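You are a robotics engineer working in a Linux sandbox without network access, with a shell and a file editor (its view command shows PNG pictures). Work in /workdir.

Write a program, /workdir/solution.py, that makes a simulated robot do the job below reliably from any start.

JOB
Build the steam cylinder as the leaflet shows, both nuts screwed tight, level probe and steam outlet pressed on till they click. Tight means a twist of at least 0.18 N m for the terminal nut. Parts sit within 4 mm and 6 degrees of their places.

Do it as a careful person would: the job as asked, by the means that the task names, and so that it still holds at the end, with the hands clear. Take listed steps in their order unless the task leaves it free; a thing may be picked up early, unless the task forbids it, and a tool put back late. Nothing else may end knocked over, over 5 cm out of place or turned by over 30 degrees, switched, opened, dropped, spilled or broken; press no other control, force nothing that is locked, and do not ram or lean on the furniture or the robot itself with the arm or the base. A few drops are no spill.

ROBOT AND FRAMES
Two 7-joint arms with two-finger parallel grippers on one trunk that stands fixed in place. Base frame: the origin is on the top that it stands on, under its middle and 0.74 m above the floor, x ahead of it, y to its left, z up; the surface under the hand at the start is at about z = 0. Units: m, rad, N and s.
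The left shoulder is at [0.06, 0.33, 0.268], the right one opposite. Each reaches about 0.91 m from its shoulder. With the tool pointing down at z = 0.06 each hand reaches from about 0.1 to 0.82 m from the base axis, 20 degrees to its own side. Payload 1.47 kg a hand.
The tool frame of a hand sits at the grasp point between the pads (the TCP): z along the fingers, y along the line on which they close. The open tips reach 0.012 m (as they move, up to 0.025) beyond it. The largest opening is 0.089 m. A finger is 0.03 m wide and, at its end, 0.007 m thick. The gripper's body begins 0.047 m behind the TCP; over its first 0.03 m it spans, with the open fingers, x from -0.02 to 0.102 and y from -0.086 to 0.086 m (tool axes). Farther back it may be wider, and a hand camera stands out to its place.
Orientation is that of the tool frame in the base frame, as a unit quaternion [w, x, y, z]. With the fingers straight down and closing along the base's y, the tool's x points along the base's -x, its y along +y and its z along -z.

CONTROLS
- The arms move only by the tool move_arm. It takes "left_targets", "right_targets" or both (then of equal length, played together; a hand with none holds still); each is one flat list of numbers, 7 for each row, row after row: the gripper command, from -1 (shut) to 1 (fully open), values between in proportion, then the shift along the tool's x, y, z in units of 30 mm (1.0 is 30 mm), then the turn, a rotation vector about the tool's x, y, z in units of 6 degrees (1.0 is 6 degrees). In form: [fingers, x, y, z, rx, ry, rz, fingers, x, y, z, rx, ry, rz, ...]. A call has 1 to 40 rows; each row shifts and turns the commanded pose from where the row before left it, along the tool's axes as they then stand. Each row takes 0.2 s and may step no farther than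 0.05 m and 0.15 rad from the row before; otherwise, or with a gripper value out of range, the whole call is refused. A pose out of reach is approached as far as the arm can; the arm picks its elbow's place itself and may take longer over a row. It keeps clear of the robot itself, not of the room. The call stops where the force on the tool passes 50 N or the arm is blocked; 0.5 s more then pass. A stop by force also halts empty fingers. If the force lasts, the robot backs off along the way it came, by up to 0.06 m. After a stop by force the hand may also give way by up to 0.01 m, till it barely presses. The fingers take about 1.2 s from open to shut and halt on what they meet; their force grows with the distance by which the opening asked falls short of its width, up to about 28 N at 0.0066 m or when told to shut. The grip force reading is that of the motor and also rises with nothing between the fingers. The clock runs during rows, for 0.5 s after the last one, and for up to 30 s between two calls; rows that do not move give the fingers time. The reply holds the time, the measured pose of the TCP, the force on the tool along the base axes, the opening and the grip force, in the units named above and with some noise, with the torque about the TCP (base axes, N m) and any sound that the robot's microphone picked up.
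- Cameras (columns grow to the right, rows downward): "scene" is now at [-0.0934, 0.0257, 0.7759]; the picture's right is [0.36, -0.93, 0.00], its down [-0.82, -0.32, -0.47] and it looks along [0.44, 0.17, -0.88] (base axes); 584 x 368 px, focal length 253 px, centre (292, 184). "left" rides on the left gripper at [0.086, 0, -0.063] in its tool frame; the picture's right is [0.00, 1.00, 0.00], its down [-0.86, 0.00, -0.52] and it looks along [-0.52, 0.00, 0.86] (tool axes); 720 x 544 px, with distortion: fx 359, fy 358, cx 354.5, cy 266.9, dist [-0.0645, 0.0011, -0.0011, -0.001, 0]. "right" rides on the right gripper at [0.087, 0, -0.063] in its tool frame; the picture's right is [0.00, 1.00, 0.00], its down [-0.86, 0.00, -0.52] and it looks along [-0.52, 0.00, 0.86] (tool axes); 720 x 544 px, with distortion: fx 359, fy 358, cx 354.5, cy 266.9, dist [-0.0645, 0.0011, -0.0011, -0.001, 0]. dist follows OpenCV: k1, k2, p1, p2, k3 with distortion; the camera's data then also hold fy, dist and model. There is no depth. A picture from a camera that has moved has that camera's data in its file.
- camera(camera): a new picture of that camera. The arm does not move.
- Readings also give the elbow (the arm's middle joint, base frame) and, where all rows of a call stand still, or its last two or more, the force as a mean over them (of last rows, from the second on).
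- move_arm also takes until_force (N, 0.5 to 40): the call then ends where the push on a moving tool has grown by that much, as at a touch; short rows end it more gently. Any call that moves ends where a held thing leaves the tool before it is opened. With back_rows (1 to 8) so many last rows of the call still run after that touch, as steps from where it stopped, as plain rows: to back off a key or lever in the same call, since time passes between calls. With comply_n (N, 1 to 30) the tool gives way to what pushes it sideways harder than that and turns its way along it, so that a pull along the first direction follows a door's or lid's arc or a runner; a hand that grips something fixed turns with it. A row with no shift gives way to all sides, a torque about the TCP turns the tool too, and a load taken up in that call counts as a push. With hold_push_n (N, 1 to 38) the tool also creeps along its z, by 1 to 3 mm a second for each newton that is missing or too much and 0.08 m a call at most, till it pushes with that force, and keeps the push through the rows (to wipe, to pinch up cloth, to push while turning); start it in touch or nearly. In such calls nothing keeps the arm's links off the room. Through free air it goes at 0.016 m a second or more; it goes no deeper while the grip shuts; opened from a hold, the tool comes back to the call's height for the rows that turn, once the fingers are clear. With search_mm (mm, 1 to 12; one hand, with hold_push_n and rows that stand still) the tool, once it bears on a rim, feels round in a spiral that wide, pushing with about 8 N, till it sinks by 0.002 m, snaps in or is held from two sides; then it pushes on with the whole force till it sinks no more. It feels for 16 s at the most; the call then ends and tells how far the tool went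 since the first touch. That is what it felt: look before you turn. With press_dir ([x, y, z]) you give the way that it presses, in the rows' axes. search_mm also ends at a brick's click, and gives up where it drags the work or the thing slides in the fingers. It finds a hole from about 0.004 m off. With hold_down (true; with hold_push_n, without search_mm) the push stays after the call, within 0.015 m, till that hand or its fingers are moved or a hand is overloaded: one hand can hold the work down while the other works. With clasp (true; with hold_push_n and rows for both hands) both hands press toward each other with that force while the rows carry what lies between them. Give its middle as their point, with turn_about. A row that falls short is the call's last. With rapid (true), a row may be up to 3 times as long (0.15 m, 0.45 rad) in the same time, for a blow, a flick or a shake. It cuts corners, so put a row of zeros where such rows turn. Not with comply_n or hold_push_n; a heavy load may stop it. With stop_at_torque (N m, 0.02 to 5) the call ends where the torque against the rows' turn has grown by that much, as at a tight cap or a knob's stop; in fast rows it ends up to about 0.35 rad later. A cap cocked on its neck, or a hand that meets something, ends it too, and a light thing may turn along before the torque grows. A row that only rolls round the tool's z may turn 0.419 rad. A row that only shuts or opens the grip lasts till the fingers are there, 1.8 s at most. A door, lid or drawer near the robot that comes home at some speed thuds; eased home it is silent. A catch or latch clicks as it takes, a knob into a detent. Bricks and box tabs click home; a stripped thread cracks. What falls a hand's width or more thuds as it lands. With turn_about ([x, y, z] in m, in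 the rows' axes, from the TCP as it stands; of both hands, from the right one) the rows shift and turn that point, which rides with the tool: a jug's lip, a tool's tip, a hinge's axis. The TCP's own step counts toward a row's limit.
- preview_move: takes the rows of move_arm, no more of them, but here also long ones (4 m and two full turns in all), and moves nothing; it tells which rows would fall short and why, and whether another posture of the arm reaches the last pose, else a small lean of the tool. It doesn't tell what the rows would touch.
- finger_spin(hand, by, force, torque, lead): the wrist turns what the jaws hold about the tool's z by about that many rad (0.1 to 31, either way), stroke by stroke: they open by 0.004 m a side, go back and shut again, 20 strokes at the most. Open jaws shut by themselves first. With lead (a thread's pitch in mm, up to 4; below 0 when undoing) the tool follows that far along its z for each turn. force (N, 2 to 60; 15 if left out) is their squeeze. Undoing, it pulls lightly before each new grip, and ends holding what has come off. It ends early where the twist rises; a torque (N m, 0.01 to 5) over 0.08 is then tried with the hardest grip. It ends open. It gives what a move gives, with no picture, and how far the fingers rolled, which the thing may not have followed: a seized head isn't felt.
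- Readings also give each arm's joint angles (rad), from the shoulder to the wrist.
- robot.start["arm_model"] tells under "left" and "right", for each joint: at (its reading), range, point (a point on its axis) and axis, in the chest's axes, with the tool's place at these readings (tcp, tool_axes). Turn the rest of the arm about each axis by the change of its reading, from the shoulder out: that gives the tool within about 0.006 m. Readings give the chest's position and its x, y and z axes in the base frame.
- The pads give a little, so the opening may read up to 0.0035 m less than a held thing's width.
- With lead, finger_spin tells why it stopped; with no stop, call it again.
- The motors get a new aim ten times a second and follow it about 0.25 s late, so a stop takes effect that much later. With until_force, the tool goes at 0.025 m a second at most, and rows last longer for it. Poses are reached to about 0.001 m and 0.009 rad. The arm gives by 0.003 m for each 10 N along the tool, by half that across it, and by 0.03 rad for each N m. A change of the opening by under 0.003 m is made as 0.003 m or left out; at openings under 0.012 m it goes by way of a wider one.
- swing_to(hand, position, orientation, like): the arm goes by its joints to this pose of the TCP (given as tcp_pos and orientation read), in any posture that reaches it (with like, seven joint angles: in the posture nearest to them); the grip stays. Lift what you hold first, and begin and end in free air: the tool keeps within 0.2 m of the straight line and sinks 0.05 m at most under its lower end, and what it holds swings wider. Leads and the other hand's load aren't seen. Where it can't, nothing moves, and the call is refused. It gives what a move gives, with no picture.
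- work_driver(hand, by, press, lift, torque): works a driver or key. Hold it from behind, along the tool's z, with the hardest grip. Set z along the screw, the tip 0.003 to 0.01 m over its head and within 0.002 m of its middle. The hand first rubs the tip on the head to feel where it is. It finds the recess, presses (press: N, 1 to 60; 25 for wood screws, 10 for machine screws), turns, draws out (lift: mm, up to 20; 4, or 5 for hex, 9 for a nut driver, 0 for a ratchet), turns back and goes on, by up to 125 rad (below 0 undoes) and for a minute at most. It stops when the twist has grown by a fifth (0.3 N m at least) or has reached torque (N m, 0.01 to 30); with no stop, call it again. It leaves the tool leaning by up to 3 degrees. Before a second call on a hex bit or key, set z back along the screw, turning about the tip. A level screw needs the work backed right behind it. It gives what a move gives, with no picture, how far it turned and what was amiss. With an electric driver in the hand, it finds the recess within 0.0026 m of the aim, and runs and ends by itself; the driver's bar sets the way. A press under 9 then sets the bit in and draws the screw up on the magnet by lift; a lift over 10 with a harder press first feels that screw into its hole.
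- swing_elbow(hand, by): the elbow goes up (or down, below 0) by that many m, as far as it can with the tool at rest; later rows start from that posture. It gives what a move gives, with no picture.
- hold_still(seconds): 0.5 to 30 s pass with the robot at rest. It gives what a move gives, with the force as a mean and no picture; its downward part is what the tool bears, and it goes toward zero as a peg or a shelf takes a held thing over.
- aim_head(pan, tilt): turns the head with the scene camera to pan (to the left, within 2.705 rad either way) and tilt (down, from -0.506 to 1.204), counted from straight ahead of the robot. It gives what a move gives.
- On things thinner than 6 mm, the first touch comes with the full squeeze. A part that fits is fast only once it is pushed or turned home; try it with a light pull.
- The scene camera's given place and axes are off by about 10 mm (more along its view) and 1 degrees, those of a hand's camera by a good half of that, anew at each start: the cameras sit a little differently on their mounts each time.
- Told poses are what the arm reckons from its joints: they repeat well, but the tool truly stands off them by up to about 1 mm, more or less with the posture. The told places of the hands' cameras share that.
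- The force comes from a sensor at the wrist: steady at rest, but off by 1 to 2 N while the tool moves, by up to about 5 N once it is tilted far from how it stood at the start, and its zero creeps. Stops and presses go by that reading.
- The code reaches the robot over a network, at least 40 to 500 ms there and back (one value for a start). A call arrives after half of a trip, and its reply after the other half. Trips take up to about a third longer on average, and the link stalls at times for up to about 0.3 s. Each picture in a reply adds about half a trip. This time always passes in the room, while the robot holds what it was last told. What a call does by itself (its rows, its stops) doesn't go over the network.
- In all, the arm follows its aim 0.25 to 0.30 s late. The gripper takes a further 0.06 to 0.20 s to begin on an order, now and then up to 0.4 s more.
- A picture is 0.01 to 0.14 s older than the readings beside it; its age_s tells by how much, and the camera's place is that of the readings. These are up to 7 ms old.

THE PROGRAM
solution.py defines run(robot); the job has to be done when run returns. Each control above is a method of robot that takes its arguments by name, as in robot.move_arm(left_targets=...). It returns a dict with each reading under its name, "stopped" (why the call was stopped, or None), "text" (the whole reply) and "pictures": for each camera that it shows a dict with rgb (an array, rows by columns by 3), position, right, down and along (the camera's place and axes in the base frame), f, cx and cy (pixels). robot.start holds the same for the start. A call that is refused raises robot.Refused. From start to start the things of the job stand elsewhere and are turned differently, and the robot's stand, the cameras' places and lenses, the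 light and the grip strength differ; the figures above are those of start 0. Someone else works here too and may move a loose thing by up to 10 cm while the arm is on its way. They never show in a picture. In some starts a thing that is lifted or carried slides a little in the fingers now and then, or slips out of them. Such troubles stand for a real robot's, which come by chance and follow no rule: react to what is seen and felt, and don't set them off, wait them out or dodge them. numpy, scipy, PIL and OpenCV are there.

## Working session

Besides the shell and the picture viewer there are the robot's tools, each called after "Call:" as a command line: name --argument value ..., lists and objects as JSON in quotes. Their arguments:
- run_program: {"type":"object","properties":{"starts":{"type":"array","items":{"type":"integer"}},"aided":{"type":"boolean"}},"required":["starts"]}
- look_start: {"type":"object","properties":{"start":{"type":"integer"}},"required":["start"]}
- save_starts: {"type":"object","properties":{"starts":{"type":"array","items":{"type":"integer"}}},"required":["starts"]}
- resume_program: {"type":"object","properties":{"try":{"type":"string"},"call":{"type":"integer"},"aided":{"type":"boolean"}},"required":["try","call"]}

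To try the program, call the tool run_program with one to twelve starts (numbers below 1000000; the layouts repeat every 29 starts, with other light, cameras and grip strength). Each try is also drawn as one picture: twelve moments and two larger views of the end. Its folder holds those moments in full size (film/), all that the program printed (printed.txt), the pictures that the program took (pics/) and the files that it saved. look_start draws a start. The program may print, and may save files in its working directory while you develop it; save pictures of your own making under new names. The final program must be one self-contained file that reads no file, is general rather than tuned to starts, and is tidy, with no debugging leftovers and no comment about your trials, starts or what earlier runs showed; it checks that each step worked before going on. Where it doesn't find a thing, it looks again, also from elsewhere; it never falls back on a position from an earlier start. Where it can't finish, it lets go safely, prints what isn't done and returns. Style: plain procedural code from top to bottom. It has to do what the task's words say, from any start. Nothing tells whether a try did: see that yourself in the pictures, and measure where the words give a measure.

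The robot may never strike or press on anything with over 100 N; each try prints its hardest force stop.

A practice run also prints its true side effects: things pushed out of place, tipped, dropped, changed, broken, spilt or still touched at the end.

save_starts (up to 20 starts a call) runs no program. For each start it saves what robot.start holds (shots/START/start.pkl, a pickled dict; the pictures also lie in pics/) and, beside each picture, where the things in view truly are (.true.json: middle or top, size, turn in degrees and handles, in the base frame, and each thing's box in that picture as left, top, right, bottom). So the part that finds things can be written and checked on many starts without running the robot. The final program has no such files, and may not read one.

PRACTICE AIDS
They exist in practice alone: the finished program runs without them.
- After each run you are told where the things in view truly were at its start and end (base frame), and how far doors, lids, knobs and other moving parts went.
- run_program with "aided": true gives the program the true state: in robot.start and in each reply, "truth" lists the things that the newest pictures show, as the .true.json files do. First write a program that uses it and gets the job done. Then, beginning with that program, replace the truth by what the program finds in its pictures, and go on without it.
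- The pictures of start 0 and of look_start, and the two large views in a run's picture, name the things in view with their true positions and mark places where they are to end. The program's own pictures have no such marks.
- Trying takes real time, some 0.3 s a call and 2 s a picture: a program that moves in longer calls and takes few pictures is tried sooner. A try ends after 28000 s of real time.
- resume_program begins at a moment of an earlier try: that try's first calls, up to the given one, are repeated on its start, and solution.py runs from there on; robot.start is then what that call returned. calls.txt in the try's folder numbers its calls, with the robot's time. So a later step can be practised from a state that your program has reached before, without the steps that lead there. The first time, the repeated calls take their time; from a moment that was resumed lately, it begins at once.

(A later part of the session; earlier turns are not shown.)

```bash
cd /workdir && cat src/g_plan.py src/h_move.py
```

```text
# ---------------------------------------------------------------- planning grasps

def site(z, width, depth, rank=0, y=0, turned=(0, 0, 0), least=5):
    """A place for the pads, in mm. They close along its y; the tips pass it by depth, or by least when they lean. Rank 0 is best."""
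    return {"frame": shift(0, y / 1000, z / 1000) @ turn(np.radians(turned)), "width": width / 1000,
            "depth": depth / 1000, "least": min(least, depth) / 1000, "rank": rank}


ENDWAYS = (90, 0, 0)
SITES = {
    "strainer": [site(99, 12.8, 10), site(70, 30.2, 12, 2)],
    "electrode": [site(145, 5.7, 24, turned=(0, 0, 90)), site(145, 5.7, 24, 2)],
    "bar": [site(5, 26, 3.5, turned=(0, 0, 90))] + [site(8, 26, 5, 1, y, (0, 0, 90)) for y in (-47, 47)],
    "gasket": [site(2.5, 8.4, 2, 0, y) for y in (71.4, -71.4)],
    "lid": [site(16, 24, 8, turned=(0, 0, angle)) for angle in range(0, 360, 15)],
    "washer": [site(2.4, 24, 4.5), site(3.8, 24, 4.5, 4, least=0)],
    "nut": [site(9, 25.6, 5), site(6, 25.6, 5, 1), site(12.5, 25.6, 5, 1), site(7, 14, 7, 3, turned=ENDWAYS)],
    "probe": [site(46, 16, 8), site(18, 4.8, 6, 3), site(28, 55.8, 6, 4, turned=ENDWAYS)],
    "outlet": [site(36, 22.8, 9), site(10, 33.6, 9, 1), site(23, 45.8, 9, 3, turned=ENDWAYS)],
}
TURNS = np.array([about_z(angle) for angle in range(0, 360, 15)])
LEANS = (0, -15, -30, 15, 25, 33, -45, -68)
MOST_SLOPE = 0.28  # of the line on which the fingers close

# The tilts in which a part is laid down to be gripped anew, the one nearest to its seat first; and where.
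STAGES = {"strainer": (0, 90), "electrode": (94,), "nut": (0, 90, 180), "probe": (90,), "outlet": (101, 0, 180)}
SPOTS = [(0.09, -0.36), (0.04, -0.36), (0.12, -0.33), (-0.125, -0.27), (-0.125, -0.2), (0.05, 0.14), (0.05, 0.22),
         (-0.125, -0.12), (0.12, -0.11), (0.05, 0.29), (-0.06, 0.28)]

# Round the board: table, leaflet, wall, what stands beyond its two ends, and the room under the shell's rim.
SURROUNDINGS = [box(-600, 600, -900, 900, -50, 0), box(385, 500, -900, 900, 0, 900), box(185, 400, -40, 900, 0, 60),
                box(215, 400, -40, 900, 0, 130), box(250, 400, -40, 900, 0, 270),
                box(-170, 170, -900, -440, 0, 78), box(-170, 170, -900, -475, 0, 150), box(-200, 200, 440, 900, 0, 60),
                tube(81, 12, 133, hole=74)]
TRUNK = [tube(55, 0, 800), tube(65, 0, 340, x=60, y=330), tube(65, 0, 340, x=60, y=-330)]
ROOMY, TIGHT, GROUND_GAP = 0.004, 0.001, 0.0012
TRAVEL_LEVEL, OVER_STUDS = 0.26, 0.205
FAILED = []  # hand and pose of the grasps that have just failed


def shape(solids, pose=np.eye(4)):
    """Solids prepared for clearance checks."""
    return {"solids": solids, "points": apply(pose, surface(solids, 0.005)), "back": inverse(pose),
            "centres": np.array([solid["centre"] for solid in solids]), "sizes": np.array([solid["size"] for solid in solids])}


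@lru_cache(maxsize=None)
def hand_shape(opening, closing_to=None):
    return shape(fingers(opening, closing_to) + HAND_BODY)


@lru_cache(maxsize=None)
def part_shape(kind):
    return shape(SOLIDS[kind])


def room_without(part):
    """The obstacles while this part is handled."""
    return [shape(*body) for body in bodies(part) + [(SURROUNDINGS, SCENE["board"]), (TRUNK, np.eye(4))]]


def keeps_off(points, body, margin):
    """Whether all the points stay margin away from the body."""
    local = apply(body["back"], points)
    near = (body["centres"] + body["sizes"] + margin > local.min(axis=0)) & (body["centres"] - body["sizes"] - margin < local.max(axis=0))
    return all(distance_to(body["solids"][k], local).min() >= margin for k in np.flatnonzero(near.all(axis=1)))


def is_clear(body, pose, room, margin):
    """Whether the body stays margin away from what is beside it and GROUND_GAP above what is under it."""
    pose = shift(z=max(margin - GROUND_GAP, 0)) @ pose
    points, back = apply(pose, body["points"]), inverse(pose)
    return (all(keeps_off(points, other, margin) for other in room)
            and all(keeps_off(apply(back, other["points"]), body, margin) for other in room))


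def lean_of(tool):
    return np.degrees(np.arctan2(-tool[..., 2, 0], -tool[..., 2, 2]))


def outward_heading(hand, point):
    return heading(point[:2] - ROBOT["arms"][hand]["point"][0][:2])


def strain(hand, tool):
    """How awkward a pose is: the arm folded or stretched, the wrist rolled far, the hand leaning."""
    distance = np.linalg.norm(tool[:2, 3] - ROBOT["arms"][hand]["point"][0][:2])
    roll = wrapped(heading(tool[:3, 1]) + 90 - outward_heading(hand, tool[:3, 3]))
    return 4 * abs(distance - 0.4) + abs(roll) / 360 + abs(lean_of(tool)) / 12 + 8 * abs(tool[2, 1])


def raised(tool, points, level):
    """The tool's pose, lifted until none of the points that ride with it is below level."""
    return shift(z=max(0, level - apply(tool, points)[:, 2].min())) @ tool


def in_reach(hand, tool, points, room):
    """Whether the arm can come down to this pose with its forearm clear of the room."""
    model, joints = ROBOT["arms"][hand], posture(hand, tool)
    if joints is None or posture(hand, raised(shift(z=0.09) @ tool, points, OVER_STUDS)) is None:
        return False
    if any(hand == failed[0] and is_near(tool, failed[1], 0.05, 12) for failed in FAILED):
        return False
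    if np.linalg.norm(tool[:2, 3] - ROBOT["arms"][other_hand(hand)]["point"][0][:2]) < 0.19:
        return False
    links = arm_chain(model, joints)
    forearm = np.linspace(apply(links[5], model["point"][5]), apply(links[3], model["point"][3]), 10)[:8]
    return all(keeps_off(forearm, other, 0.052) for other in room)


def turned_copies(kind, pose):
    """The poses in which the part looks just the same."""
    if kind not in SYMMETRY:
        pose = shift(*pose[:3, 3]) @ about_z(heading(pose[:3, 2])) @ about_y(tilt(pose))
    return pose @ TURNS[::SYMMETRY.get(kind, 15) // 15]


def fingerprint(pose):
    return (pose.round(4) + 0).tobytes()


def pad_points(place, lean, headroom):
    """Where on the pad the site may lie so that the pad's lower corner stays off the ground: across and depth."""
    sine, cosine = np.sin(np.radians(lean)), np.cos(np.radians(lean))
    options = [(across, min(place["depth"], (headroom - GROUND_GAP - 0.0003 - 0.015 * abs(sine) + across * sine) / cosine))
               for across in np.array([0, 4, -4, 8, -8, 11, -11]) / 1000]
    options = [(across, depth) for across, depth in options if depth >= (place["least"] if lean else 0)]
    options = options[:1] + [option for option in options[1:] if abs(option[0]) == 0.008]
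    return options + [(across, depth / 2) for across, depth in options if not lean]


def grasps(kind, pose):
    """All ways to take the part, best first. Each has the tool's pose and the grip: the part in the tool's frame."""
    found, tried = [], set()
    bottom = apply(pose, part_shape(kind)["points"])[:, 2].min()
    levels = sorted(levels_near(middle(kind, pose)), key=lambda level: abs(level - bottom))[:2]
    for place, copy in product(SITES[kind], turned_copies(kind, pose)):
        frame = copy @ place["frame"]
        pitch = np.degrees(np.arctan2(-frame[2, 0], frame[2, 2]))
        facing = frame @ about_y(-pitch)
        if abs(frame[2, 1]) > MOST_SLOPE or fingerprint(facing) in tried:
            continue
        tried.add(fingerprint(facing))
        height = frame[2, 3] - abs(frame[2, 1]) * (place["width"] / 2 + 0.012)
        for lean in LEANS:
            for across, depth in {pad for level in levels for pad in pad_points(place, lean, height - level)}:
                pad = shift(across, 0, finger_reach(place["width"]) - depth)
                hold = pad @ about_y(lean - 180)
                tool, grip = facing @ inverse(hold), hold @ about_y(pitch) @ inverse(place["frame"])
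                cost = place["rank"] + 150 * (place["depth"] - depth) + 150 * abs(across)
                found += [{"kind": kind, "hand": hand, "tool": tool, "grip": grip, "width": place["width"], "pad": pad,
                           "cost": cost + strain(hand, tool)} for hand in HANDS]
    return sorted(found, key=lambda grasp: grasp["cost"])


def load_points(grasp):
    """Points of the hand and of the part that it holds, in the tool's frame."""
    return np.vstack([hand_shape(grasp["width"])["points"], apply(grasp["grip"], part_shape(grasp["kind"])["points"])])


def opening_for(grasp, margin):
    return grasp["width"] + 3 * margin + 0.002


def can_take(grasp, room, margin):
    return (is_clear(hand_shape(opening_for(grasp, margin), grasp["width"]), grasp["tool"], room, margin)
            and is_clear(hand_shape(grasp["width"] + 0.002), inverse(grasp["grip"]), [part_shape(grasp["kind"])], 0.0002)
            and in_reach(grasp["hand"], grasp["tool"], load_points(grasp), room))


def is_flimsy(grasp):
    """Whether only a corner of the pads holds a nut; that is good for turning it over on the spot, but not for carrying it."""
    return grasp["kind"] == "nut" and lean_of(grasp["tool"]) < -50


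def goal_at(kind, pose, lowest_lean, highest_lean):
    return {"pose": pose, "copies": turned_copies(kind, pose), "leans": (lowest_lean, highest_lean)}


def placements(grasp, goal, room):
    """Poses of the tool that bring the part to the goal and leave the hand room to open, best first."""
    opened = hand_shape(grasp["width"] + 0.007, grasp["width"])
    tools = goal["copies"] @ inverse(grasp["grip"])
    tools = tools[(abs(tools[:, 2, 1]) < MOST_SLOPE) & (lean_of(tools) > goal["leans"][0]) & (lean_of(tools) < goal["leans"][1])]
    if is_flimsy(grasp):
        tools = [tool for tool in tools if is_near(tool, grasp["tool"], 0.06, 95)]
    for margin, low in product((ROOMY, 0.0005), sorted(tools, key=lambda tool: strain(grasp["hand"], tool))):
        tool = raised(low, opened["points"], BOARD_TOP + GROUND_GAP + 0.0003)
        if (tool[2, 3] - low[2, 3] < (0.02 if grasp["kind"] == "washer" else 0.009) and is_clear(opened, tool, room, margin)
                and in_reach(grasp["hand"], tool, load_points(grasp), room)):
            yield tool


def transfers(kind, pose, goals, room, margins):
    """Each grasp that can bring the part from this pose to one of the goals, with that goal."""
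    reached = {}
    for margin, grasp in product(margins, grasps(kind, pose)):
        key = (grasp["hand"], fingerprint(grasp["grip"]), is_flimsy(grasp) and fingerprint(grasp["tool"]))
        if key not in reached:
            reached[key] = next((goal for goal in goals if next(placements(grasp, goal, room), None) is not None), None)
        if reached[key] and (margin >= ROOMY or lean_of(grasp["tool"]) > -40) and can_take(grasp, room, margin):
            yield dict(grasp, opening=opening_for(grasp, margin)), reached[key]


def free_spots(kind, part_tilt, room):
    """Goals on the board where the part can be laid down in this tilt."""
    headings = (0, 90) if kind == "bar" else (0,) if part_tilt % 180 == 0 else (45, 75, 100)
    for spot, angle in product(SPOTS, headings):
        pose = resting(kind, apply(SCENE["board"], [*spot, 0]), BOARD_TOP, part_tilt, angle)
        if is_clear(part_shape(kind), shift(z=0.002) @ pose, room, 0.012):
            yield goal_at(kind, pose, -46, 46)


def plans(part, seat):
    """Grasps with their goals: the seat if that can be done at once, else a spot from which to go on."""
    kind, room = part["kind"], room_without(part)
    yield from transfers(kind, part["pose"], [seat], room, (ROOMY, TIGHT))
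    known = [seat]
    for part_tilt in STAGES.get(kind, (0,)):
        onward = list(known)
        spots = (spot for spot in free_spots(kind, part_tilt, room) if np.linalg.norm((spot["pose"] - part["pose"])[:3, 3]) > 0.01
                 and any(transfers(kind, spot["pose"], onward, room, (0.006,))))
        while some := list(islice(spots, 3)):
            yield from transfers(kind, part["pose"], some, room, (ROOMY, TIGHT))
            known += some


# ---------------------------------------------------------------- getting about

PARKING = {"left": hand_pose((0.3, 0.55, 0.33), 180), "right": hand_pose((0.3, -0.52, 0.33), 180)}
HELD = {}  # the grasp by which a hand holds a part


def riding(hand):
    """Points of the hand and of what it holds, in the tool's frame."""
    return load_points(HELD[hand]) if hand in HELD else hand_shape(0.018)["points"]


def has_hold(hand, grasp):
    return abs(reading(hand, "gripper_width") - grasp["width"]) < 0.0035


def check_hold(hand):
    if hand in HELD and not has_hold(hand, HELD[hand]):
        raise Trouble("the %s has slipped" % HELD[hand]["kind"])


def creep(hand, goal, force=8, step=0.005):
    """Moves slowly and stops at a touch. True if the way was free."""
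    stopped = move(hand, goal, step, until_force=force)["stopped"]
    check_hold(hand)
    return not stopped


def glide(hand, goal, force=8):
    """Moves slowly along a way that should be free."""
    if not creep(hand, goal, force):
        raise Trouble("the %s hand met something on its way" % hand)


def whole_room():
    """The obstacles for brisk moves. They include the room over the cylinder, where a part may just have been set."""
    return room_without(None) + [shape([tube(62, 133, 1000 * OVER_STUDS)], SCENE["shell"])]


def is_free(hand, pose, room, margin):
    """Whether the hand, with its load or at any opening, stays margin away from the room and twice that above it."""
    pose = shift(z=-2 * margin) @ pose
    if hand not in HELD:
        return is_clear(hand_shape(FULL_OPENING, 0), pose, room, margin)
    return (is_clear(hand_shape(HELD[hand]["width"]), pose, room, margin)
            and is_clear(part_shape(HELD[hand]["kind"]), pose @ HELD[hand]["grip"], room, margin))


def hover_over(hand, tool):
    """The lowest pose straight above this one from which the way up is free."""
    room, hover = whole_room(), raised(tool, riding(hand), TRAVEL_LEVEL)
    for height in np.arange(0, hover[2, 3] - tool[2, 3], 0.015)[::-1]:
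        if not is_free(hand, shift(z=height) @ tool, room, 0.012):
            break
        hover = shift(z=height) @ tool
    return hover


def tops(hand, tool):
    """Poses at travelling height: straight above this one, then drawn in towards the shoulder."""
    inward = unit(ROBOT["arms"][hand]["point"][0][:2] - tool[:2, 3])
    return [shift(*(distance * inward)) @ raised(tool, riding(hand), TRAVEL_LEVEL) for distance in (0, 0.06, 0.12)]


def is_at(hand, goal):
    return is_near(AIM[hand], goal, 0.0005, 0.1)


def go_straight(hand, goal):
    """Moves briskly to goal if the straight way is free and in reach. True if the hand is there."""
    if not is_at(hand, goal):
        room = whole_room()
        if not (all(is_free(hand, pose, room, 0.006) for pose in poses_between(AIM[hand], goal, 0.02)[1:-1]) and reachable(hand, goal)):
            return False
        move(hand, goal)
        check_hold(hand)
    return True


def keeps_posture(hand, goal):
    """Whether all joints turn smoothly on the straight way to goal."""
    joints = [reading(hand, "joint angles")] + [posture(hand, pose) for pose in poses_between(AIM[hand], goal, 0.03)]
    return all(angles is not None for angles in joints) and abs(np.diff(joints, axis=0)).max() < 0.5


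def travel(hand, goal):
    """Swings to goal, in two legs if it is too far for one. True if the hand is there."""
    back = (AIM[hand] - goal)[:3, 3]
    halfway = raised(shift(*(back / 2)) @ goal, riding(hand), TRAVEL_LEVEL)
    arrived = swing(hand, goal) or (np.linalg.norm(back) > 0.4 and swing(hand, halfway) and swing(hand, goal))
    check_hold(hand)
    return arrived


def rise(hand):
    """Rises slowly while things are near; a part that catches on its way up gets a second pull."""
    hover = hover_over(hand, AIM[hand])
    if not (is_at(hand, hover) or creep(hand, hover, 15)):
        glide(hand, hover, 15)


def lift_clear(hand):
    """Rises until the hand and its load are above everything on the board."""
    rise(hand)
    if not any(go_straight(hand, top) for top in tops(hand, AIM[hand])):
        raise Trouble("the %s hand cannot rise" % hand)


def park(hand):
    if not is_at(hand, PARKING[hand]):
        lift_clear(hand)
        if not travel(hand, PARKING[hand]):
            raise Trouble("the %s hand cannot get out of the way" % hand)


def approach(hand, goal, opening):
    """Brings the hand to goal from above, with this opening. False if the arm cannot get there."""
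    park(other_hand(hand))
    rise(hand)
    hover = hover_over(hand, goal)
    if not (np.linalg.norm((AIM[hand] - goal)[:2, 3]) < 0.09 and keeps_posture(hand, hover) and go_straight(hand, hover)):
        lift_clear(hand)
        if not any(travel(hand, top) and go_straight(hand, hover) for top in tops(hand, goal)):
            return False
    if opening != OPENING[hand]:
        jaws(hand, opening)
    if not is_at(hand, goal):
        if not reachable(hand, goal):
            return False
        glide(hand, goal)
    return True


# ---------------------------------------------------------------- looking round

CAMERA = (0.086, 0, -0.063)  # in the tool's frame
OVERVIEW_LINES = {"left": (0.26, 0.12), "right": (-0.22, -0.04)}
OVERVIEWS = ((0.36, 0, -20), (0.28, 180, -10), (0.4, 90, -10))  # x, yaw and lean of the hand, one for each round
SEARCH_ORDER = ("electrode", "strainer", "lid", "gasket", "bar", "outlet", "probe", "washer", "nut")


def views_from(hand, tools):
    return [look(hand) for tool in tools if approach(hand, tool, FULL_OPENING)]


def overview(hand, x, yaw, lean):
    return views_from(hand, [hand_pose((x, y, 0.31), yaw, lean) for y in OVERVIEW_LINES[hand]])


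def views_round_shell(hand):
    place = SCENE["shell"][:2, 3]
    return views_from(hand, [hand_pose((*place, 0.28), outward_heading(hand, place) + roll) for roll in (45, 135, 225, 315)])


def get_bearings():
    """Finds the shell and the board, and measures how both cameras sit. Gives the views of the board."""
    BUILT[:] = [dict(solid) for solid in SOLIDS["shell"]]
    for viewpoint in OVERVIEWS:
        views = []
        for hand in HANDS:
            far_views = overview(hand, *viewpoint)
            MOUNT[hand] = np.eye(4)
            if not views:
                _, SCENE["shell"] = find_shell(far_views)
            round_views = views_round_shell(hand)
            if len(round_views) < 3 or calibrate(hand, round_views, far_views) < SURE:
                break
            views += far_views
        else:
            return views
    raise Trouble("the cylinder shell was not found")


def close_views(point, without=None):
    """Two views of the point from near by and from different sides, as far as the arms allow."""
    room, views = room_without(without), []
    options = [(hand, hand_pose(point, yaw, lean) @ shift(z=-distance), distance)
               for hand, yaw, lean, distance in product(HANDS, range(0, 360, 45), (0, -20), (0.12, 0.2, 0.28))]
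    for hand, tool, _ in sorted(options, key=lambda option: strain(*option[:2]) + 15 * option[2]):
        if views and (hand != views[0]["hand"] or tool[:3, 1] @ views[0]["tool"][:3, 1] > 0.2):
            continue
        hidden = any(hidden_by(solid, apply(inverse(pose), [point + 0.006 * UP]), apply(inverse(pose) @ tool, CAMERA))[0]
                     for solids, pose in bodies(without) for solid in solids)
        opened = hand_shape(FULL_OPENING)
        if not hidden and is_clear(opened, shift(z=-0.02) @ tool, room, 0.012) and in_reach(hand, tool, opened["points"], room):
            views += views_from(hand, [tool])
            if len(views) == 2:
                break
    return views


def inspect(part):
    """Looks closely at a part and notes how it lies. False if it is not there."""
    point = middle(part["kind"], part["pose"])
    score, pose = identify(close_views(point, part), part["kind"], point, 0.014, part)
    if score > PLAUSIBLE:
        gap = support_gap(part["kind"], pose)
        part["pose"] = shift(z=-gap * (abs(gap) < 0.003)) @ pose
    return score > PLAUSIBLE


def is_new(part):
    """Whether the part lies neither where a known one does nor on the seat of its twin."""
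    known = [middle(other["kind"], other["pose"]) for other in LOOSE]
    known += [apply(SCENE["shell"], np.array(step[1:4]) / 1000) for step in STEPS if step[0] == part["kind"] and step[2]]
    return all(np.linalg.norm((place - middle(part["kind"], part["pose"]))[:2]) > 0.014 for place in known)


def note_parts(views, kind, count, urgent):
    """Notes up to count parts of this kind; it looks closely at those that are doubtful or urgent."""
    for score, pose in leads(views, kind, count):
        part = {"kind": kind, "pose": pose}
        if is_new(part) and ((score > SURE and not urgent) or inspect(part)) and is_new(part):
            LOOSE.append(part)
            count -= 1
            if not count:
                break


def take_stock(kinds, views=None):
    """Finds where these parts lie, looking again from elsewhere for any that is missing."""
    LOOSE.clear()
    for viewpoint in OVERVIEWS:
        views = views or [view for hand in HANDS for view in overview(hand, *viewpoint)]
        for kind in SEARCH_ORDER:
            if missing := kinds.count(kind) - sum(part["kind"] == kind for part in LOOSE):
                note_parts(views, kind, missing, kind == kinds[0])
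        if len(LOOSE) == len(kinds):
            break
        views = None


def review_cylinder(views, others):
    """Measures anew where the cylinder stands."""
    _, SCENE["shell"] = refine(views, BUILT, SCENE["shell"], (1, 1, 0.5, 0.01, 0.01, 0.5), others, SCENE["shell"])


def review_pins(views, others):
    """Measures anew how the pins in the cylinder lean."""
    for pin in BUILT:
        if pin["name"] in PINS and not pin.get("held"):
            rest = [solid for solid in BUILT if solid is not pin]
            score, pose = follow(views, [pin], SCENE["shell"], 0.006, (1, 1, 0.01, 0.01, 0.01, 0.01), others + [(rest, SCENE["shell"])])
            if score > PLAUSIBLE:
                pin["centre"] = apply(inverse(SCENE["shell"]) @ pose, pin["centre"])
```

```bash
cd /workdir && cat src/i_handle.py src/j_build.py; cat t44.py | head -40
```

```text
# ---------------------------------------------------------------- handling a part

def come_down_on(part, grasp):
    """Brings the open fingers round the part, after a last look. False if the arm cannot get there."""
    hand, kind = grasp["hand"], part["kind"]
    if not approach(hand, shift(z=0.045) @ grasp["tool"], grasp["opening"]) or not reachable(hand, grasp["tool"]):
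        FAILED.append((hand, grasp["tool"]))
        return False
    score, pose = follow([look(hand)], SOLIDS[kind], part["pose"], 0.005, (1.5, 1.5, 0.01, 0.01, 0.01, 0.01), bodies(part))
    if score < 0.6 * PLAUSIBLE:
        raise Trouble("the %s is no longer where it was" % kind)
    grasp["tool"] = pose @ inverse(part["pose"]) @ grasp["tool"]
    creep(hand, shift(z=-0.0007) @ grasp["tool"], 4, 0.004)
    if AIM[hand][2, 3] > grasp["tool"][2, 3] + 0.003:
        FAILED.append((hand, grasp["tool"]))
        raise Trouble("the fingers met something on their way to the %s" % kind)
    return True


def pick(part, grasp):
    """Takes the part. False if the arm cannot get there."""
    hand = grasp["hand"]
    if not come_down_on(part, grasp):
        return False
    jaws(hand, 0)
    if not has_hold(hand, grasp):
        jaws(hand, grasp["opening"])
        FAILED.append((hand, grasp["tool"]))
        raise Trouble("the fingers missed the %s" % part["kind"])
    across, _, along = apply(inverse(tool_pose(hand)), grasp["tool"][:3, 3])
    HELD[hand] = dict(grasp, planned=grasp["grip"], grip=shift(across, 0, along) @ grasp["grip"])
    LOOSE[:] = [other for other in LOOSE if other is not part]
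    return True


def measure_grip(view, grasp):
    """How the part sits in the fingers; it may have slid down. An electrode, seen edge on, does not show that."""
    if grasp["kind"] == "electrode":
        return grasp["grip"]
    solids, others = SOLIDS[grasp["kind"]], bodies()
    pad = view["tool"] @ grasp["pad"]
    level_pad = pad @ about_y(lean_of(pad))
    fits = []
    for slide in np.arange(0, 0.016, 0.003):
        _, pose = scan([view], solids, shift(z=-slide) @ view["tool"] @ grasp["planned"], 0.0015, others, level_pad[:3, 1:3].T)
        score, pose = refine([view], solids, pose, (0.002, 0.4, 1, 0.3, 0.002, 1.5), others, level_pad)
        fits.append((score - 4 * slide, pose))
    score, pose = best(fits)
    return inverse(view["tool"]) @ pose if score > PLAUSIBLE else grasp["planned"]


def present(hand, goal, height):
    """Brings the held part this high above the goal. Gives the view from there and the tool's pose at the goal."""
    grasp = HELD[hand]
    for tool in islice(placements(dict(grasp, grip=grasp["planned"]), goal, room_without(None)), 8):
        if approach(hand, shift(z=height) @ tool, 0) and reachable(hand, tool):
            view = look(hand)
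            grasp["grip"] = measure_grip(view, grasp)
            return view, tool @ grasp["planned"] @ inverse(grasp["grip"])
    raise Trouble("the %s cannot be brought to its place in this grip" % grasp["kind"])


def release(hand):
    jaws(hand, HELD.pop(hand)["width"] + 0.007)
    rise(hand)


def lay_down(hand, spot):
    """Lays the held part on the board. Gives it as a loose part."""
    _, tool = present(hand, spot, 0.03)
    glide(hand, shift(z=0.015) @ tool)
    creep(hand, shift(z=-0.002) @ tool, 3, 0.002)
    part = {"kind": HELD[hand]["kind"], "pose": spot["pose"]}
    LOOSE.insert(0, part)
    release(hand)
    return part


def let_go():
    """Puts back whatever is still between the fingers, and lifts the hands clear."""
    for hand, grasp in list(HELD.items()):
        with suppress(Trouble):
            grasp["width"] = jaws(hand, 0)
            if grasp["width"] > 0.002 and approach(hand, shift(z=0.06) @ grasp["tool"], 0):
                creep(hand, shift(z=-0.002) @ grasp["tool"], 4, 0.003)
        release(hand)
    for hand in HANDS:
        lift_clear(hand)


# ---------------------------------------------------------------- the steps of the leaflet

def place_of(step):
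    """The part's pose in the cylinder's frame."""
    return shift(*np.array(step[1:4]) / 1000) @ about_z(step[4])


def seat_of(step):
    """The goal at which the part is let go."""
    lean = 36 if step[0] in ("electrode", "probe", "outlet") else 8
    return goal_at(step[0], SCENE["shell"] @ shift(z=LET_GO.get(step[0], 0)) @ place_of(step), -lean, lean)


def gates(step):
    """Where the part's bottom has to be when it meets each of its guides, in the base frame."""
    reach = 0.06 if step[0] in ("bar", "lid") else 0.01
    for name in GUIDES[step[0]]:
        guides = [solid for solid in BUILT if solid["name"] == name
                  and np.linalg.norm((solid["centre"] - place_of(step)[:3, 3])[:2]) < reach]
        yield apply(SCENE["shell"], [*np.mean([solid["centre"][:2] for solid in guides], axis=0), top_of(guides[0])])


def sink(hand, gate, level):
    """Lowers the tool from a gate's level to this one, feeling for the way in where the part catches. True if it gets in."""
    def gets_below(height):
        creep(hand, shift(z=min(0, level - 0.002 - AIM[hand][2, 3])) @ AIM[hand], 7, 0.003)
        return tool_pose(hand)[2, 3] < height

    start, inside = AIM[hand], max(gate - 0.0075, level + 0.003)
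    if HELD[hand]["kind"] != "electrode":
        if gets_below(level + 0.0025):
            return True
        move(hand, AIM[hand], hold_push_n=8, search_mm=4, press_dir=(AIM[hand][:3, :3].T @ -UP).tolist())
        return gets_below(inside)
    # An electrode would turn in the fingers if it were dragged, so it is lifted between tries.
    for x, y in ((0, 0.002), (0, -0.002), (0.002, 0), (-0.002, 0), (0, 0)):
        if gets_below(inside):
            return True
        move(hand, shift(z=start[2, 3] - AIM[hand][2, 3]) @ AIM[hand], 0.005)
        move(hand, shift(x, y) @ start)
    return False


def thread_in(hand, gate_tools, seated_tool):
    """Lowers the held part past each of its guides in turn. True if it reaches its seat."""
    creep(hand, shift(z=0.005) @ gate_tools[0], 4)
    settle(hand, gate_tools[0], HELD[hand]["grip"][:3, 3])
    for above, below in zip(gate_tools, gate_tools[1:]):
        if not (sink(hand, above[2, 3], below[2, 3] + 0.006) and creep(hand, shift(*(below - above)[:2, 3]) @ AIM[hand], 10)):
            return False
    return sink(hand, gate_tools[-1][2, 3], seated_tool[2, 3])


def insert(hand, step):
    """Lowers the held part into its seat and lets it go."""
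    for _ in range(3):
        seat, before = seat_of(step), SCENE["shell"]
        view, tool = present(hand, seat, next(gates(step))[2] - seat["pose"][2, 3] + HOVER.get(step[0], 0.022))
        grip = HELD[hand]["grip"]
        review_cylinder([view], [(SOLIDS[step[0]], view["tool"] @ grip)])
        tool = SCENE["shell"] @ inverse(before) @ tool
        if thread_in(hand, [shift(*(gate - (tool @ grip)[:3, 3])) @ tool for gate in gates(step)], tool):
            release(hand)
            return
        glide(hand, shift(z=view["tool"][2, 3] - AIM[hand][2, 3]) @ AIM[hand], 15)
    raise Trouble("the %s does not go into its place" % step[0])


def find_seated(step):
    """Looks for the step's part in its place, home or not. Gives its pose, or None."""
    kind, home = step[0], SCENE["shell"] @ place_of(step)
    views, others = close_views(np.r_[home[:2, 3], 0.19]), bodies()
    if not views:
        return None
    fits = [follow(views, SOLIDS[kind], shift(z=height) @ home, 0.005, (1.5, 1.5, 1.5, 2, 2, 2), others)
            for height in np.arange(0, LET_GO.get(kind, 0) + 0.002, 0.003)]
    score, pose = best(by_colour(views, kind, fit, others) for fit in fits)
    others = [(SOLIDS[kind], pose)] if score > SURE else []
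    review_cylinder(views, others)
    review_pins(views, others)
    return pose if score > SURE else None


def is_home(step, pose):
    """Whether no point of the part stands much above its place."""
    points = part_shape(step[0])["points"]
    return pose is not None and (apply(pose, points) - apply(place_of(step), points))[:, 2].max() < 0.0045


def note_built(step, pose):
    """Adds the part to the cylinder. Its pins stand where they were measured, until the lid holds them."""
    for pin in BUILT:
        if step[0] == "lid" and pin["name"] in PINS:
            pin.update(centre=np.r_[np.round(pin["centre"][:2] / 0.05) * 0.05, pin["centre"][2]], held=True)
    for solid in SOLIDS[step[0]]:
        built = dict(placed(solid, place_of(step)), edges=solid["round"])
        if solid["name"] in PINS:
            built["centre"][:2] = apply(inverse(SCENE["shell"]) @ pose, solid["centre"])[:2]
        BUILT.append(built)


def tighten(pose):
    """Runs the nut down its stud until it takes the torque."""
    nut, room = {"kind": "nut", "pose": shift(*pose[:3, 3])}, room_without(None)
    grip_point = pose[:3, 3] + (finger_reach(NUT_WIDTH) + 0.001) * UP
    options = [(hand, hand_pose(grip_point, outward_heading(hand, pose[:3, 3]) + roll - 180)) for hand in HANDS for roll in (75, 105)]
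    for hand, tool in sorted(options, key=lambda option: strain(*option)):
        grasp = {"hand": hand, "tool": tool, "opening": NUT_WIDTH + 0.014}
        if in_reach(hand, tool, riding(hand), room) and come_down_on(nut, grasp):
            break
    else:
        FAILED.clear()
        raise Trouble("no hand can turn the nut")
    start, turned = AIM[hand], 0
    for _ in range(5):
        reply = call("finger_spin", hand=hand, by=15, force=15, torque=TIGHT_TORQUE, lead=1000 * PITCH)
        AIM[hand], OPENING[hand] = tool_pose(hand), reading(hand, "gripper_width")
        turned += reply["fingers rolled"]
        if reply["stopped"]:
            break
        move(hand, shift(z=-min(turned * PITCH / (2 * np.pi), LET_GO["nut"])) @ start)
    jaws(hand, grasp["opening"])
    lift_clear(hand)
    if "torque" not in (reply["stopped"] or ""):
        raise Trouble("the nut did not get tight")


def press_home(kind, pose):
    """Presses on the part's top with the shut fingers until it clicks."""
    room, top = room_without(None), apply(pose, UP * max(map(top_of, SOLIDS[kind])))
    options = [(hand, hand_pose(top + finger_reach(0) * UP, yaw)) for hand in HANDS for yaw in range(0, 360, 45)]
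    for hand, tool in sorted(options, key=lambda option: strain(*option)):
        if in_reach(hand, tool, riding(hand), room) and approach(hand, shift(z=0.03) @ tool, 0):
            break
    else:
        raise Trouble("no hand can press the %s" % kind)
    glide(hand, shift(z=0.008) @ tool)
    settle(hand, tool)
    free, force = np.array(reading(hand, "wrist_force")), np.zeros(3)
    creep(hand, shift(z=-0.04) @ AIM[hand], 4, 0.002)
    for _ in range(40):
        stopped = move(hand, shift(*(0.00015 * force[:2]), -0.0025) @ AIM[hand], stop_at_torque=5)["stopped"]
        force = reading(hand, "wrist_force") - free
        if CLICKS or stopped or force[2] > 46:
            break
    move(hand, shift(z=0.02) @ tool_pose(hand), 0.005)
    lift_clear(hand)
    if not CLICKS:
        raise Trouble("the %s did not click" % kind)


def in_cylinder(part):
    return np.linalg.norm((part["pose"] - SCENE["shell"])[:2, 3]) < 0.08


def bring_to_seat(step):
    """Takes a part of the step's kind to its seat, laying it down on the way where it needs another grip."""
    kind = step[0]
    part = min((part for part in LOOSE if part["kind"] == kind), key=lambda part: (not in_cylinder(part), tilt(part["pose"])), default=None)
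    for _ in range(6):
        if part is None or not (in_cylinder(part) or inspect(part)):
            raise Trouble("the %s was not found" % kind)
        seat = seat_of(step)
        grasp, goal = next((plan for plan in islice(plans(part, seat), 15) if pick(part, plan[0])), (None, None))
        if goal is seat:
            insert(grasp["hand"], step)
            return
        if goal is None:
            break
        part = lay_down(grasp["hand"], goal)
    FAILED.clear()
    raise Trouble("no way was found to grip the %s" % kind)


def do_step(index, after_trouble):
    """Does one step of the leaflet. After trouble, it first finds out how things now stand."""
    step, kind, pose = STEPS[index], STEPS[index][0], None
    if after_trouble:
        let_go()
        pose = find_seated(step)
        take_stock([later[0] for later in STEPS[index + (pose is not None):]])
        if pose is not None and kind not in ("nut", "probe", "outlet") and not is_home(step, pose):
            LOOSE.append({"kind": kind, "pose": pose})
            pose = None
    if pose is None:
        CLICKS.clear()
        bring_to_seat(step)
        pose = find_seated(step)
    if pose is not None and kind == "nut":
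        tighten(pose)
        pose = find_seated(step)
    if pose is not None and kind in ("probe", "outlet") and not (CLICKS and is_home(step, pose)):
        CLICKS.clear()
        press_home(kind, pose)
        pose = find_seated(step)
    if not is_home(step, pose):
        raise Trouble("the %s does not sit in its place" % kind)
    note_built(step, pose)
    FAILED.clear()


def run(robot):
    connect(robot)
    done, setbacks = 0, 0
    try:
        take_stock([step[0] for step in STEPS], get_bearings())
        while done < len(STEPS):
            try:
                do_step(done, setbacks > 0)
                done, setbacks = done + 1, 0
            except Trouble as trouble:
                setbacks += 1
                if setbacks > 7:
                    raise
                print("Trying again:", trouble)
    except Trouble as trouble:
        print("Stopped:", trouble)
        with suppress(Trouble):
            let_go()
    for hand in HANDS:
        with suppress(Trouble):
            park(hand)
    print("Not done: " + ", ".join(step[0] for step in STEPS[done:]) if STEPS[done:] else "The steam cylinder is built.")
# share of random resting poses without a plan
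from off import *
st=pickle.load(open('shots/0/start.pkl','rb')); ROBOT.update(now=dict(st)); ROBOT['arms']={h:arm_model(st['arm_model'][h]) for h in HANDS}
def setup(i,d='runs/026_start133'):
    m,w,sc,b,lo,_,_=pickle.load(open('%s/state%02d.pkl'%(d,i),'rb')); SCENE.update(sc); BUILT[:]=b; LOOSE[:]=lo
def samples(i,t,zone,n,seed=0):
    rng=np.random.default_rng(seed); k=STEPS[i][0]; c=0
    while c<n:
        setup(i); LOOSE[:]=[p for p in LOOSE if p['kind']!=k]
        if zone=='lid': r,lev=.07*rng.random()**.5,.1476
        elif zone=='near': r,lev=rng.uniform(.08,.13),.012
        a=rng.uniform(0,6.283); pt=apply(SCENE['shell'],[r*np.cos(a),r*np.sin(a),0]) if zone!='board' else apply(SCENE['board'],[rng.uniform(-.15,.15),rng.uniform(-.38,.3),0])
        pose=resting(k,pt,.012 if zone=='board' else lev,t,rng.uniform(0,360))
        room=[shape(*b) for b in bodies()]
        if is_clear(part_shape(k),shift(z=.002)@pose,room,.0005):
            c+=1; part={'kind':k,'pose':pose}; LOOSE.append(part); yield part
if __name__=='__main__':
  for i,t,zone in eval(sys.argv[1]):
    o=[];t0=time.time();n=12
    for part in samples(i,t,zone,n):
        p=next(plans(part,seat_of(STEPS[i])),None)
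        if p is not None and len(sys.argv)>2: print("   ",mm(part["pose"]),p[0]["hand"],"lean %.0f"%lean_of(p[0]["tool"]),mm(p[0]["pad"]),"%.1f"%(1000*(finger_reach(p[0]["width"])-p[0]["pad"][2,3])),mm(p[1]["pose"]))
        if p is None: o.append((apply(inverse(SCENE['shell']),middle(part['kind'],part['pose']))[:2]*1000).round().astype(int).tolist())
    print(STEPS[i][0],t,zone,'%d/%d'%(len(o),n),o,'%.0f s'%(time.time()-t0),flush=True)
```

```bash
cd /workdir && ls runs | tail -15; head -c 3000 runs/028_start167/log.txt; echo; ls runs/028_start167 | head -50; cat devk.py
```

```text
027_start134
027_start136
027_start137
028_start146
028_start152
028_start158
028_start159
028_start160
028_start161
028_start163
028_start165
028_start166
028_start167
028_start168
028_start169
  25.2    3 #16 cal left 0.63 [354.9, 180.8, 0.0] -0.0 [4.2, 3.4, -1.7]
  59.6    5 #32 cal right 0.63 [355.5, 180.8, 0.0] 0.0 [-1.8, 5.2, 1.5]
  59.6    5 #32   lead 1 v1,2,7,8 0.29 electrode [431.1, 18.9, 92.2] t1.0 h90 ERR [1.1, 0.9, 0.2] true t1 y-90
  75.3    6 #39   identify v13,14 0.42 electrode [430.2, 18.9, 92.5] t1.6 h90 ERR [0.2, 0.9, 0.5] true t1 y-90
  95.7   10 #48   identify v15,16 0.62 strainer [467.9, -98.1, 66.3] t0.0 h0 ERR [0.9, 0.9, 0.3] true t0 y-52
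  95.7   23 #48 stock 12 of 12 e[432, -47] t0 e[430, 18] t2 s[468, -98] t0 l[440, 371] t0 g[270, 372] t0 b[225, 181] t0 o[193, -74] t101 p[198, 133] t76 w[321, -39] t0 w[321, 21] t0 n[223, -4] t0 n[295, -186] t0
  95.7   23 #48 STEP 0 strainer
 123.3   24 #56   identify v17,18 0.61 strainer [467.6, -98.1, 66.3] t0.0 h0 ERR [0.6, 0.9, 0.3] true t0 y-52
 123.3   25 #56   grasp right y-183 l0 [467.6, -98.1, 125.9] w 0.0128 open 0.0268 pad [0.0, 0.0, 14.9]
 132.2   25 #61   follow v19 0.60 d [0.1, -0.0, 0.0] strainer [467.6, -98.1, 66.0] t0.0 h0 ERR [0.6, 0.9, 0.0] true t0 y-52
 152.4   25 #69   grip v20 0.37 d [-0.0, 0.1, -0.7] [-0.1, 0.0, -0.0] w 0.0129 strainer [355.7, 180.5, 120.1] t0.1 h-120 ERR [0.7, 0.5, 0.1] true t0 y10 PRIOR  [0.4, 0.4, -0.3] 
 152.4   25 #69   review v20 [355.8, 180.6, 0.6] -0.1  [[0.355, 0.18, 0.081]]
 159.8   25 #74   sink True dz -0.1 F [-0.4, -0.8, 2.1]
 177.6   26 #82   review v21,22 [355.1, 180.8, 0.2] -0.1  [[0.355, 0.18, 0.081]]
 177.6   26 #82   seated v21,22 0.40 dz 0.4 strainer [355.6, 181.0, 78.4] t0.7 h-0 ERR [-0.4, 1.0, 0.4] true t0 y10
 177.6   26 #82 STEP 1 electrode
 192.2   28 #89   identify v23,24 0.39 electrode [430.7, -46.2, 92.5] t1.6 h90 ERR [0.7, 0.8, 0.5] true t1 y-90
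 192.2   28 #89   grasp left y-180 l0 [430.9, -48.1, 158.1] w 0.0057 open 0.0197 pad [0.0, 0.0, 0.6]
 208.6   28 #96   follow v25 0.50 d [-0.9, 0.2, -0.0] electrode [429.8, -46.0, 92.5] t1.6 h90 ERR [-0.2, 1.0, 0.5] true t1 y-90
 231.8   29 #104   grip v26 0 d [0.4, -0.0, -0.2] [0.0, 0.0, 0.0] w 0.0055 electrode [356.4, 231.3, 171.0] t0.3 h90 ERR [0.4, 0.3, -0.0] true t0 y-90 PRIOR  [0.4, 0.3, -0.0] 
 231.8   29 #104   review v26 [355.1, 180.9, 0.6] -0.2 p[1.1, 0.2] [[0.355, 0.18, 0.081]]
 240.5   29 #109   sink True dz 0.3 F [-0.9, 0.2, 1.4]
 253.4   29 #116   review v27,28 [355.0, 180.7, 0.4] -0.1 p[1.1, 0.2] [[0.355, 0.18, 0.081]]
 253.4   29 #116   seated v27,28 0.50 dz 1.4 electrode [355.1, 229.0, 105.4] t1.6 h90 ERR [0.1, 1.0, 1.4] true t2 y-90
 253.4   29 #116 STEP 2 electrode
 261.5   30 #121   identify v29,30 0.43 electrode [430.2, 18.9, 92.3] t1.4 h90 ERR [0.2, 0.9, 0.3] true t1 y-90
 261.5   30 #121   grasp left y-180 l0 [430.3, 17.3, 157.9] w 0.0057 open 0.0197 pad [0.0, 0.0, 0.6]
 268.4   30 #125   follow v31 0.42 d [-0.1, -0.1, 0.0] electrode [430.1, 18.8, 92.3] t1.4 h90 ERR [0.1, 0.8, 0.3] true t1 y-90
 290.7   30 #133   grip v32 0 d [-0.2, 0.0, -0.5] [0.0, 0.0, 0.0] w 0.0055 electrode [354.8, 130.3, 172.0] t0.2 h90 ERR [-0.2, 0.3, 1.0] true t0 y-90 PRIO
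calls.log
calls.txt
film
film.png
log.txt
pics
printed.txt
solution.py
state00.pkl
state01.pkl
state02.pkl
state03.pkl
v001.pkl
v002.pkl
v003.pkl
v004.pkl
v005.pkl
v006.pkl
v007.pkl
v008.pkl
v009.pkl
v010.pkl
v011.pkl
v012.pkl
v013.pkl
v014.pkl
v015.pkl
v016.pkl
v017.pkl
v018.pkl
v019.pkl
v020.pkl
v021.pkl
v022.pkl
v023.pkl
v024.pkl
v025.pkl
v026.pkl
v027.pkl
v028.pkl
v029.pkl
v030.pkl
v031.pkl
v032.pkl
v033.pkl
v034.pkl
v035.pkl
v036.pkl
v037.pkl
v038.pkl
# dev logging wrapped round the solution's functions
import pickle, builtins, time, traceback
def log(*a): builtins.print(*a,file=open('log.txt','a'))
def r1(v,k=1000): return np.round(np.array(v)*k,1).tolist()
def now(): return '%6.1f %4.0f #%d'%(ROBOT['now']['time_s'],time.process_time(),NCALL[0])
PRESS=[]; NCALL=[0]; TRUTH={}; NPIC=[0]
HH={'strainer':108,'electrode':160,'bar':10,'gasket':5,'lid':24,'washer':5,'nut':14,'probe':56,'outlet':46}
def compare(kind,pose):
    c=apply(pose,[0,0,HH[kind]/2000]); ts=[t for t in TRUTH.get('last',[]) if kind in t['name']]
    o='%s %s t%.1f h%.0f'%(kind,r1(c),tilt(pose),heading(pose[:3,2] if 20<tilt(pose)<160 else pose[:3,0]))
    if not ts: return o
    t=min(ts,key=lambda t:np.linalg.norm(c-t['centre']))
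    return o+' ERR %s true t%d y%d'%(r1(c-t['centre']),t['tilt'],t['yaw'])
def wrap(name,after=None,before=None):
    f=globals()[name]
    def g(*a,**k):
        if before: before(*a,**k)
        r=f(*a,**k)
        if after: after(r,*a,**k)
        return r
    globals()[name]=g
def a_call(r,control,**k):
    NCALL[0]+=1
    if r.get('truth') and r.get('pictures'): TRUTH['last']=r['truth']
    h=k.get('hand') or k.get('camera') or ('left' if 'left_targets' in k else 'right')
    t=[l for l in r['text'].split('\n') if l.strip() and not l.startswith(('left_','right_','chest','head','time_s','left joints','right joints'))]
    t=' | '.join(t).replace('the force on the tool changed by as much as was asked; the commanded pose now lies on the row\'s line, as far along as the tool got','TOUCH')
    if control=='camera': builtins.print(now(),'camera',h,file=open('calls.log','a')); return
    line=(now(),control[:5],h[0],{a:b for a,b in k.items() if a in('until_force','hold_push_n','search_mm')} or '','p',r1(r[h+'_tcp_pos']),'y%.0f l%.0f'%(heading(tool_pose(h)[:3,1])-90,lean_of(tool_pose(h))),'q',np.round(np.degrees(r[h+'_joint angles'])).astype(int).tolist(),'F',r[h+'_wrist_force'],'w',r[h+'_gripper_width'],t[:300])
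    builtins.print(*line,file=open('calls.log','a'))
    if 'stop_at_torque' in k: PRESS[:]=PRESS[-1:]+[r[h+'_wrist_force']]; t+=' before %s'%PRESS[0]; line+=(PRESS[0],)
    if 'left the tool' in t and PICKT[1]: log(now(),'  DROP',PICKT[1]['kind'],'%.1f s after pick at'%(r['time_s']-PICKT[0]),r1(PICKT[1]['tool'][:3,3]),'now',r1(r[h+'_tcp_pos']),control,'thud' in t); return
    if 'hold_push_n' in k or 'heard' in t or control=='finger_spin' or (r['stopped'] and 'TOUCH' not in t): log('   ',*line)
wrap('call',a_call)
def a_look(v,hand):
    v['n']=NPIC[0]=NPIC[0]+1
    if SAVE: pickle.dump(dict(pic=v['lens'],hand=hand,tool=v['tool'],w=v['opening'],truth=TRUTH.get('last'),state=(MOUNT,WHITE,SCENE,BUILT,LOOSE,HELD)),open('v%03d.pkl'%v['n'],'wb'))
wrap('look',a_look)
def vs(views): return 'v'+','.join(str(v['n']) for v in views)
wrap('calibrate',lambda r,h,a,b:log(now(),'cal',h,'%.2f'%r,r1(SCENE['shell'][:3,3]),'%.1f'%heading(SCENE['shell'][:3,0]),r1(MOUNT[h][:3,3])))
wrap('take_stock',lambda r,k,v=None:log(now(),'stock',len(LOOSE),'of',len(k),' '.join('%s%s t%.0f'%(p['kind'][0],np.round(middle(p['kind'],p['pose'])[:2]*1000).astype(int).tolist(),tilt(p['pose'])) for p in LOOSE)))
LEAD=[0]
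leads0=leads
def leads(v,k,c):
    for i,(s,p) in enumerate(leads0(v,k,c)):
        if s<SURE or i>=c: log(now(),'  lead',i,vs(v),'%.2f'%s,compare(k,p))
        yield s,p
wrap('identify',lambda r,v,k,*a:len(a)<3 or log(now(),'  identify',vs(v),'%.2f'%r[0],compare(k,r[1]) if r[1] is not None else None))
def kind_of(solids): return next((k for k in HH if SOLIDS[k] is solids),None)
INSEAT=[0]
wrap('find_seated',lambda r,s:(INSEAT.__setitem__(0,0),log(now(),'  seated',SEAT[-1][0] if SEAT else None,'%.2f'%max([0]+[x[1] for x in SEAT]),None if r is None else 'dz %.1f '%((r-place_of(s))[2,3]*1000)+compare(s[0],r))),lambda s:(INSEAT.__setitem__(0,1),SEAT.clear()))
SEAT=[]
wrap('by_colour',lambda r,v,*a:INSEAT[0] and SEAT.append((vs(v),r[0])))
wrap('follow',lambda r,v,s,p,*a:kind_of(s) and not INSEAT[0] and log(now(),'  follow',vs(v),'%.2f'%r[0],'d',r1(middle(kind_of(s),r[1])-middle(kind_of(s),p)),compare(kind_of(s),r[1])))
wrap('come_down_on',lambda r,p,g:r or log(now(),'  UNREACHABLE'),lambda p,g:log(now(),'  grasp',g['hand'],'y%.0f l%.0f'%(heading(g['tool'][:3,1])-90,lean_of(g['tool'])),r1(g['tool'][:3,3]),'w',g.get('width'),'open %.4f'%g['opening'],'pad',r1(g['pad'][:3,3]) if 'pad' in g else ''))
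BEST=[]
wrap('refine',lambda r,*a:BEST.append(round(r[0],2)))
def a_grip(r,v,g):
    d=inverse(g['pad'])@r@inverse(g['planned'])@g['pad']
    log(now(),'  grip',vs([v]),max(BEST+[0]),'d',r1(d[:3,3]),r1(turn_vector(d),57.3),'w',v['opening'],compare(g['kind'],v['tool']@r),'PRIOR',compare(g['kind'],v['tool']@g['grip']).split('ERR')[-1].split('true')[0])
wrap('measure_grip',a_grip,lambda *a:BEST.clear())
wrap('review_cylinder',lambda r,v,o:log(now(),'  review',vs(v),r1(SCENE['shell'][:3,3]),'%.1f'%heading(SCENE['shell'][:3,0]),' '.join(s['name'][0]+str(r1(s['centre'][:2])) for s in BUILT if s['name'] in PINS and not s.get('held')),[t['centre'] for t in TRUTH.get('last',[]) if 'shell' in t['name']]))
wrap('sink',lambda r,h,g,l:log(now(),'  sink',r,'dz %.1f'%((tool_pose(h)[2,3]-l)*1000),'F',reading(h,'wrist_force')))
wrap('lay_down',None,lambda h,s:log(now(),'  lay down at',r1(s['pose'][:3,3]),'t%.0f'%tilt(s['pose'])))
def b_step(i,again):
    step=STEPS[i]
    pickle.dump((MOUNT,WHITE,SCENE,BUILT,LOOSE,AIM,OPENING),open('state%02d.pkl'%STEPS.index(step),'wb')); log(now(),'STEP',STEPS.index(step),step[0])
wrap('do_step',None,b_step)
def reachable(hand, goal):
    t=ROBOT["robot"].preview_move(**rows_to(hand, goal, 0.04))["text"]
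    if "every row is in reach" not in t: log(now(),'  PREVIEW',hand,r1(goal[:3,3]),'y%.0f l%.0f'%(heading(goal[:3,1])-90,lean_of(goal)),t[:300].replace('\n',' '))
    return "every row is in reach" in t
wrap('swing',lambda r,h,g:r or log(now(),'  NOSWING',h,r1(g[:3,3]),'y%.0f l%.0f'%(heading(g[:3,1])-90,lean_of(g))))
PICKT=[0,None]
wrap('pick',lambda r,p,g:PICKT.__setitem__(slice(0,2),[ROBOT['now']['time_s'],g]))
def print(*a): log(now(),'PRINT',*a); builtins.print(*a)
run0=run
def run(robot):
    try: run0(robot)
    except Exception: log(traceback.format_exc()); builtins.print('CRASH')
```

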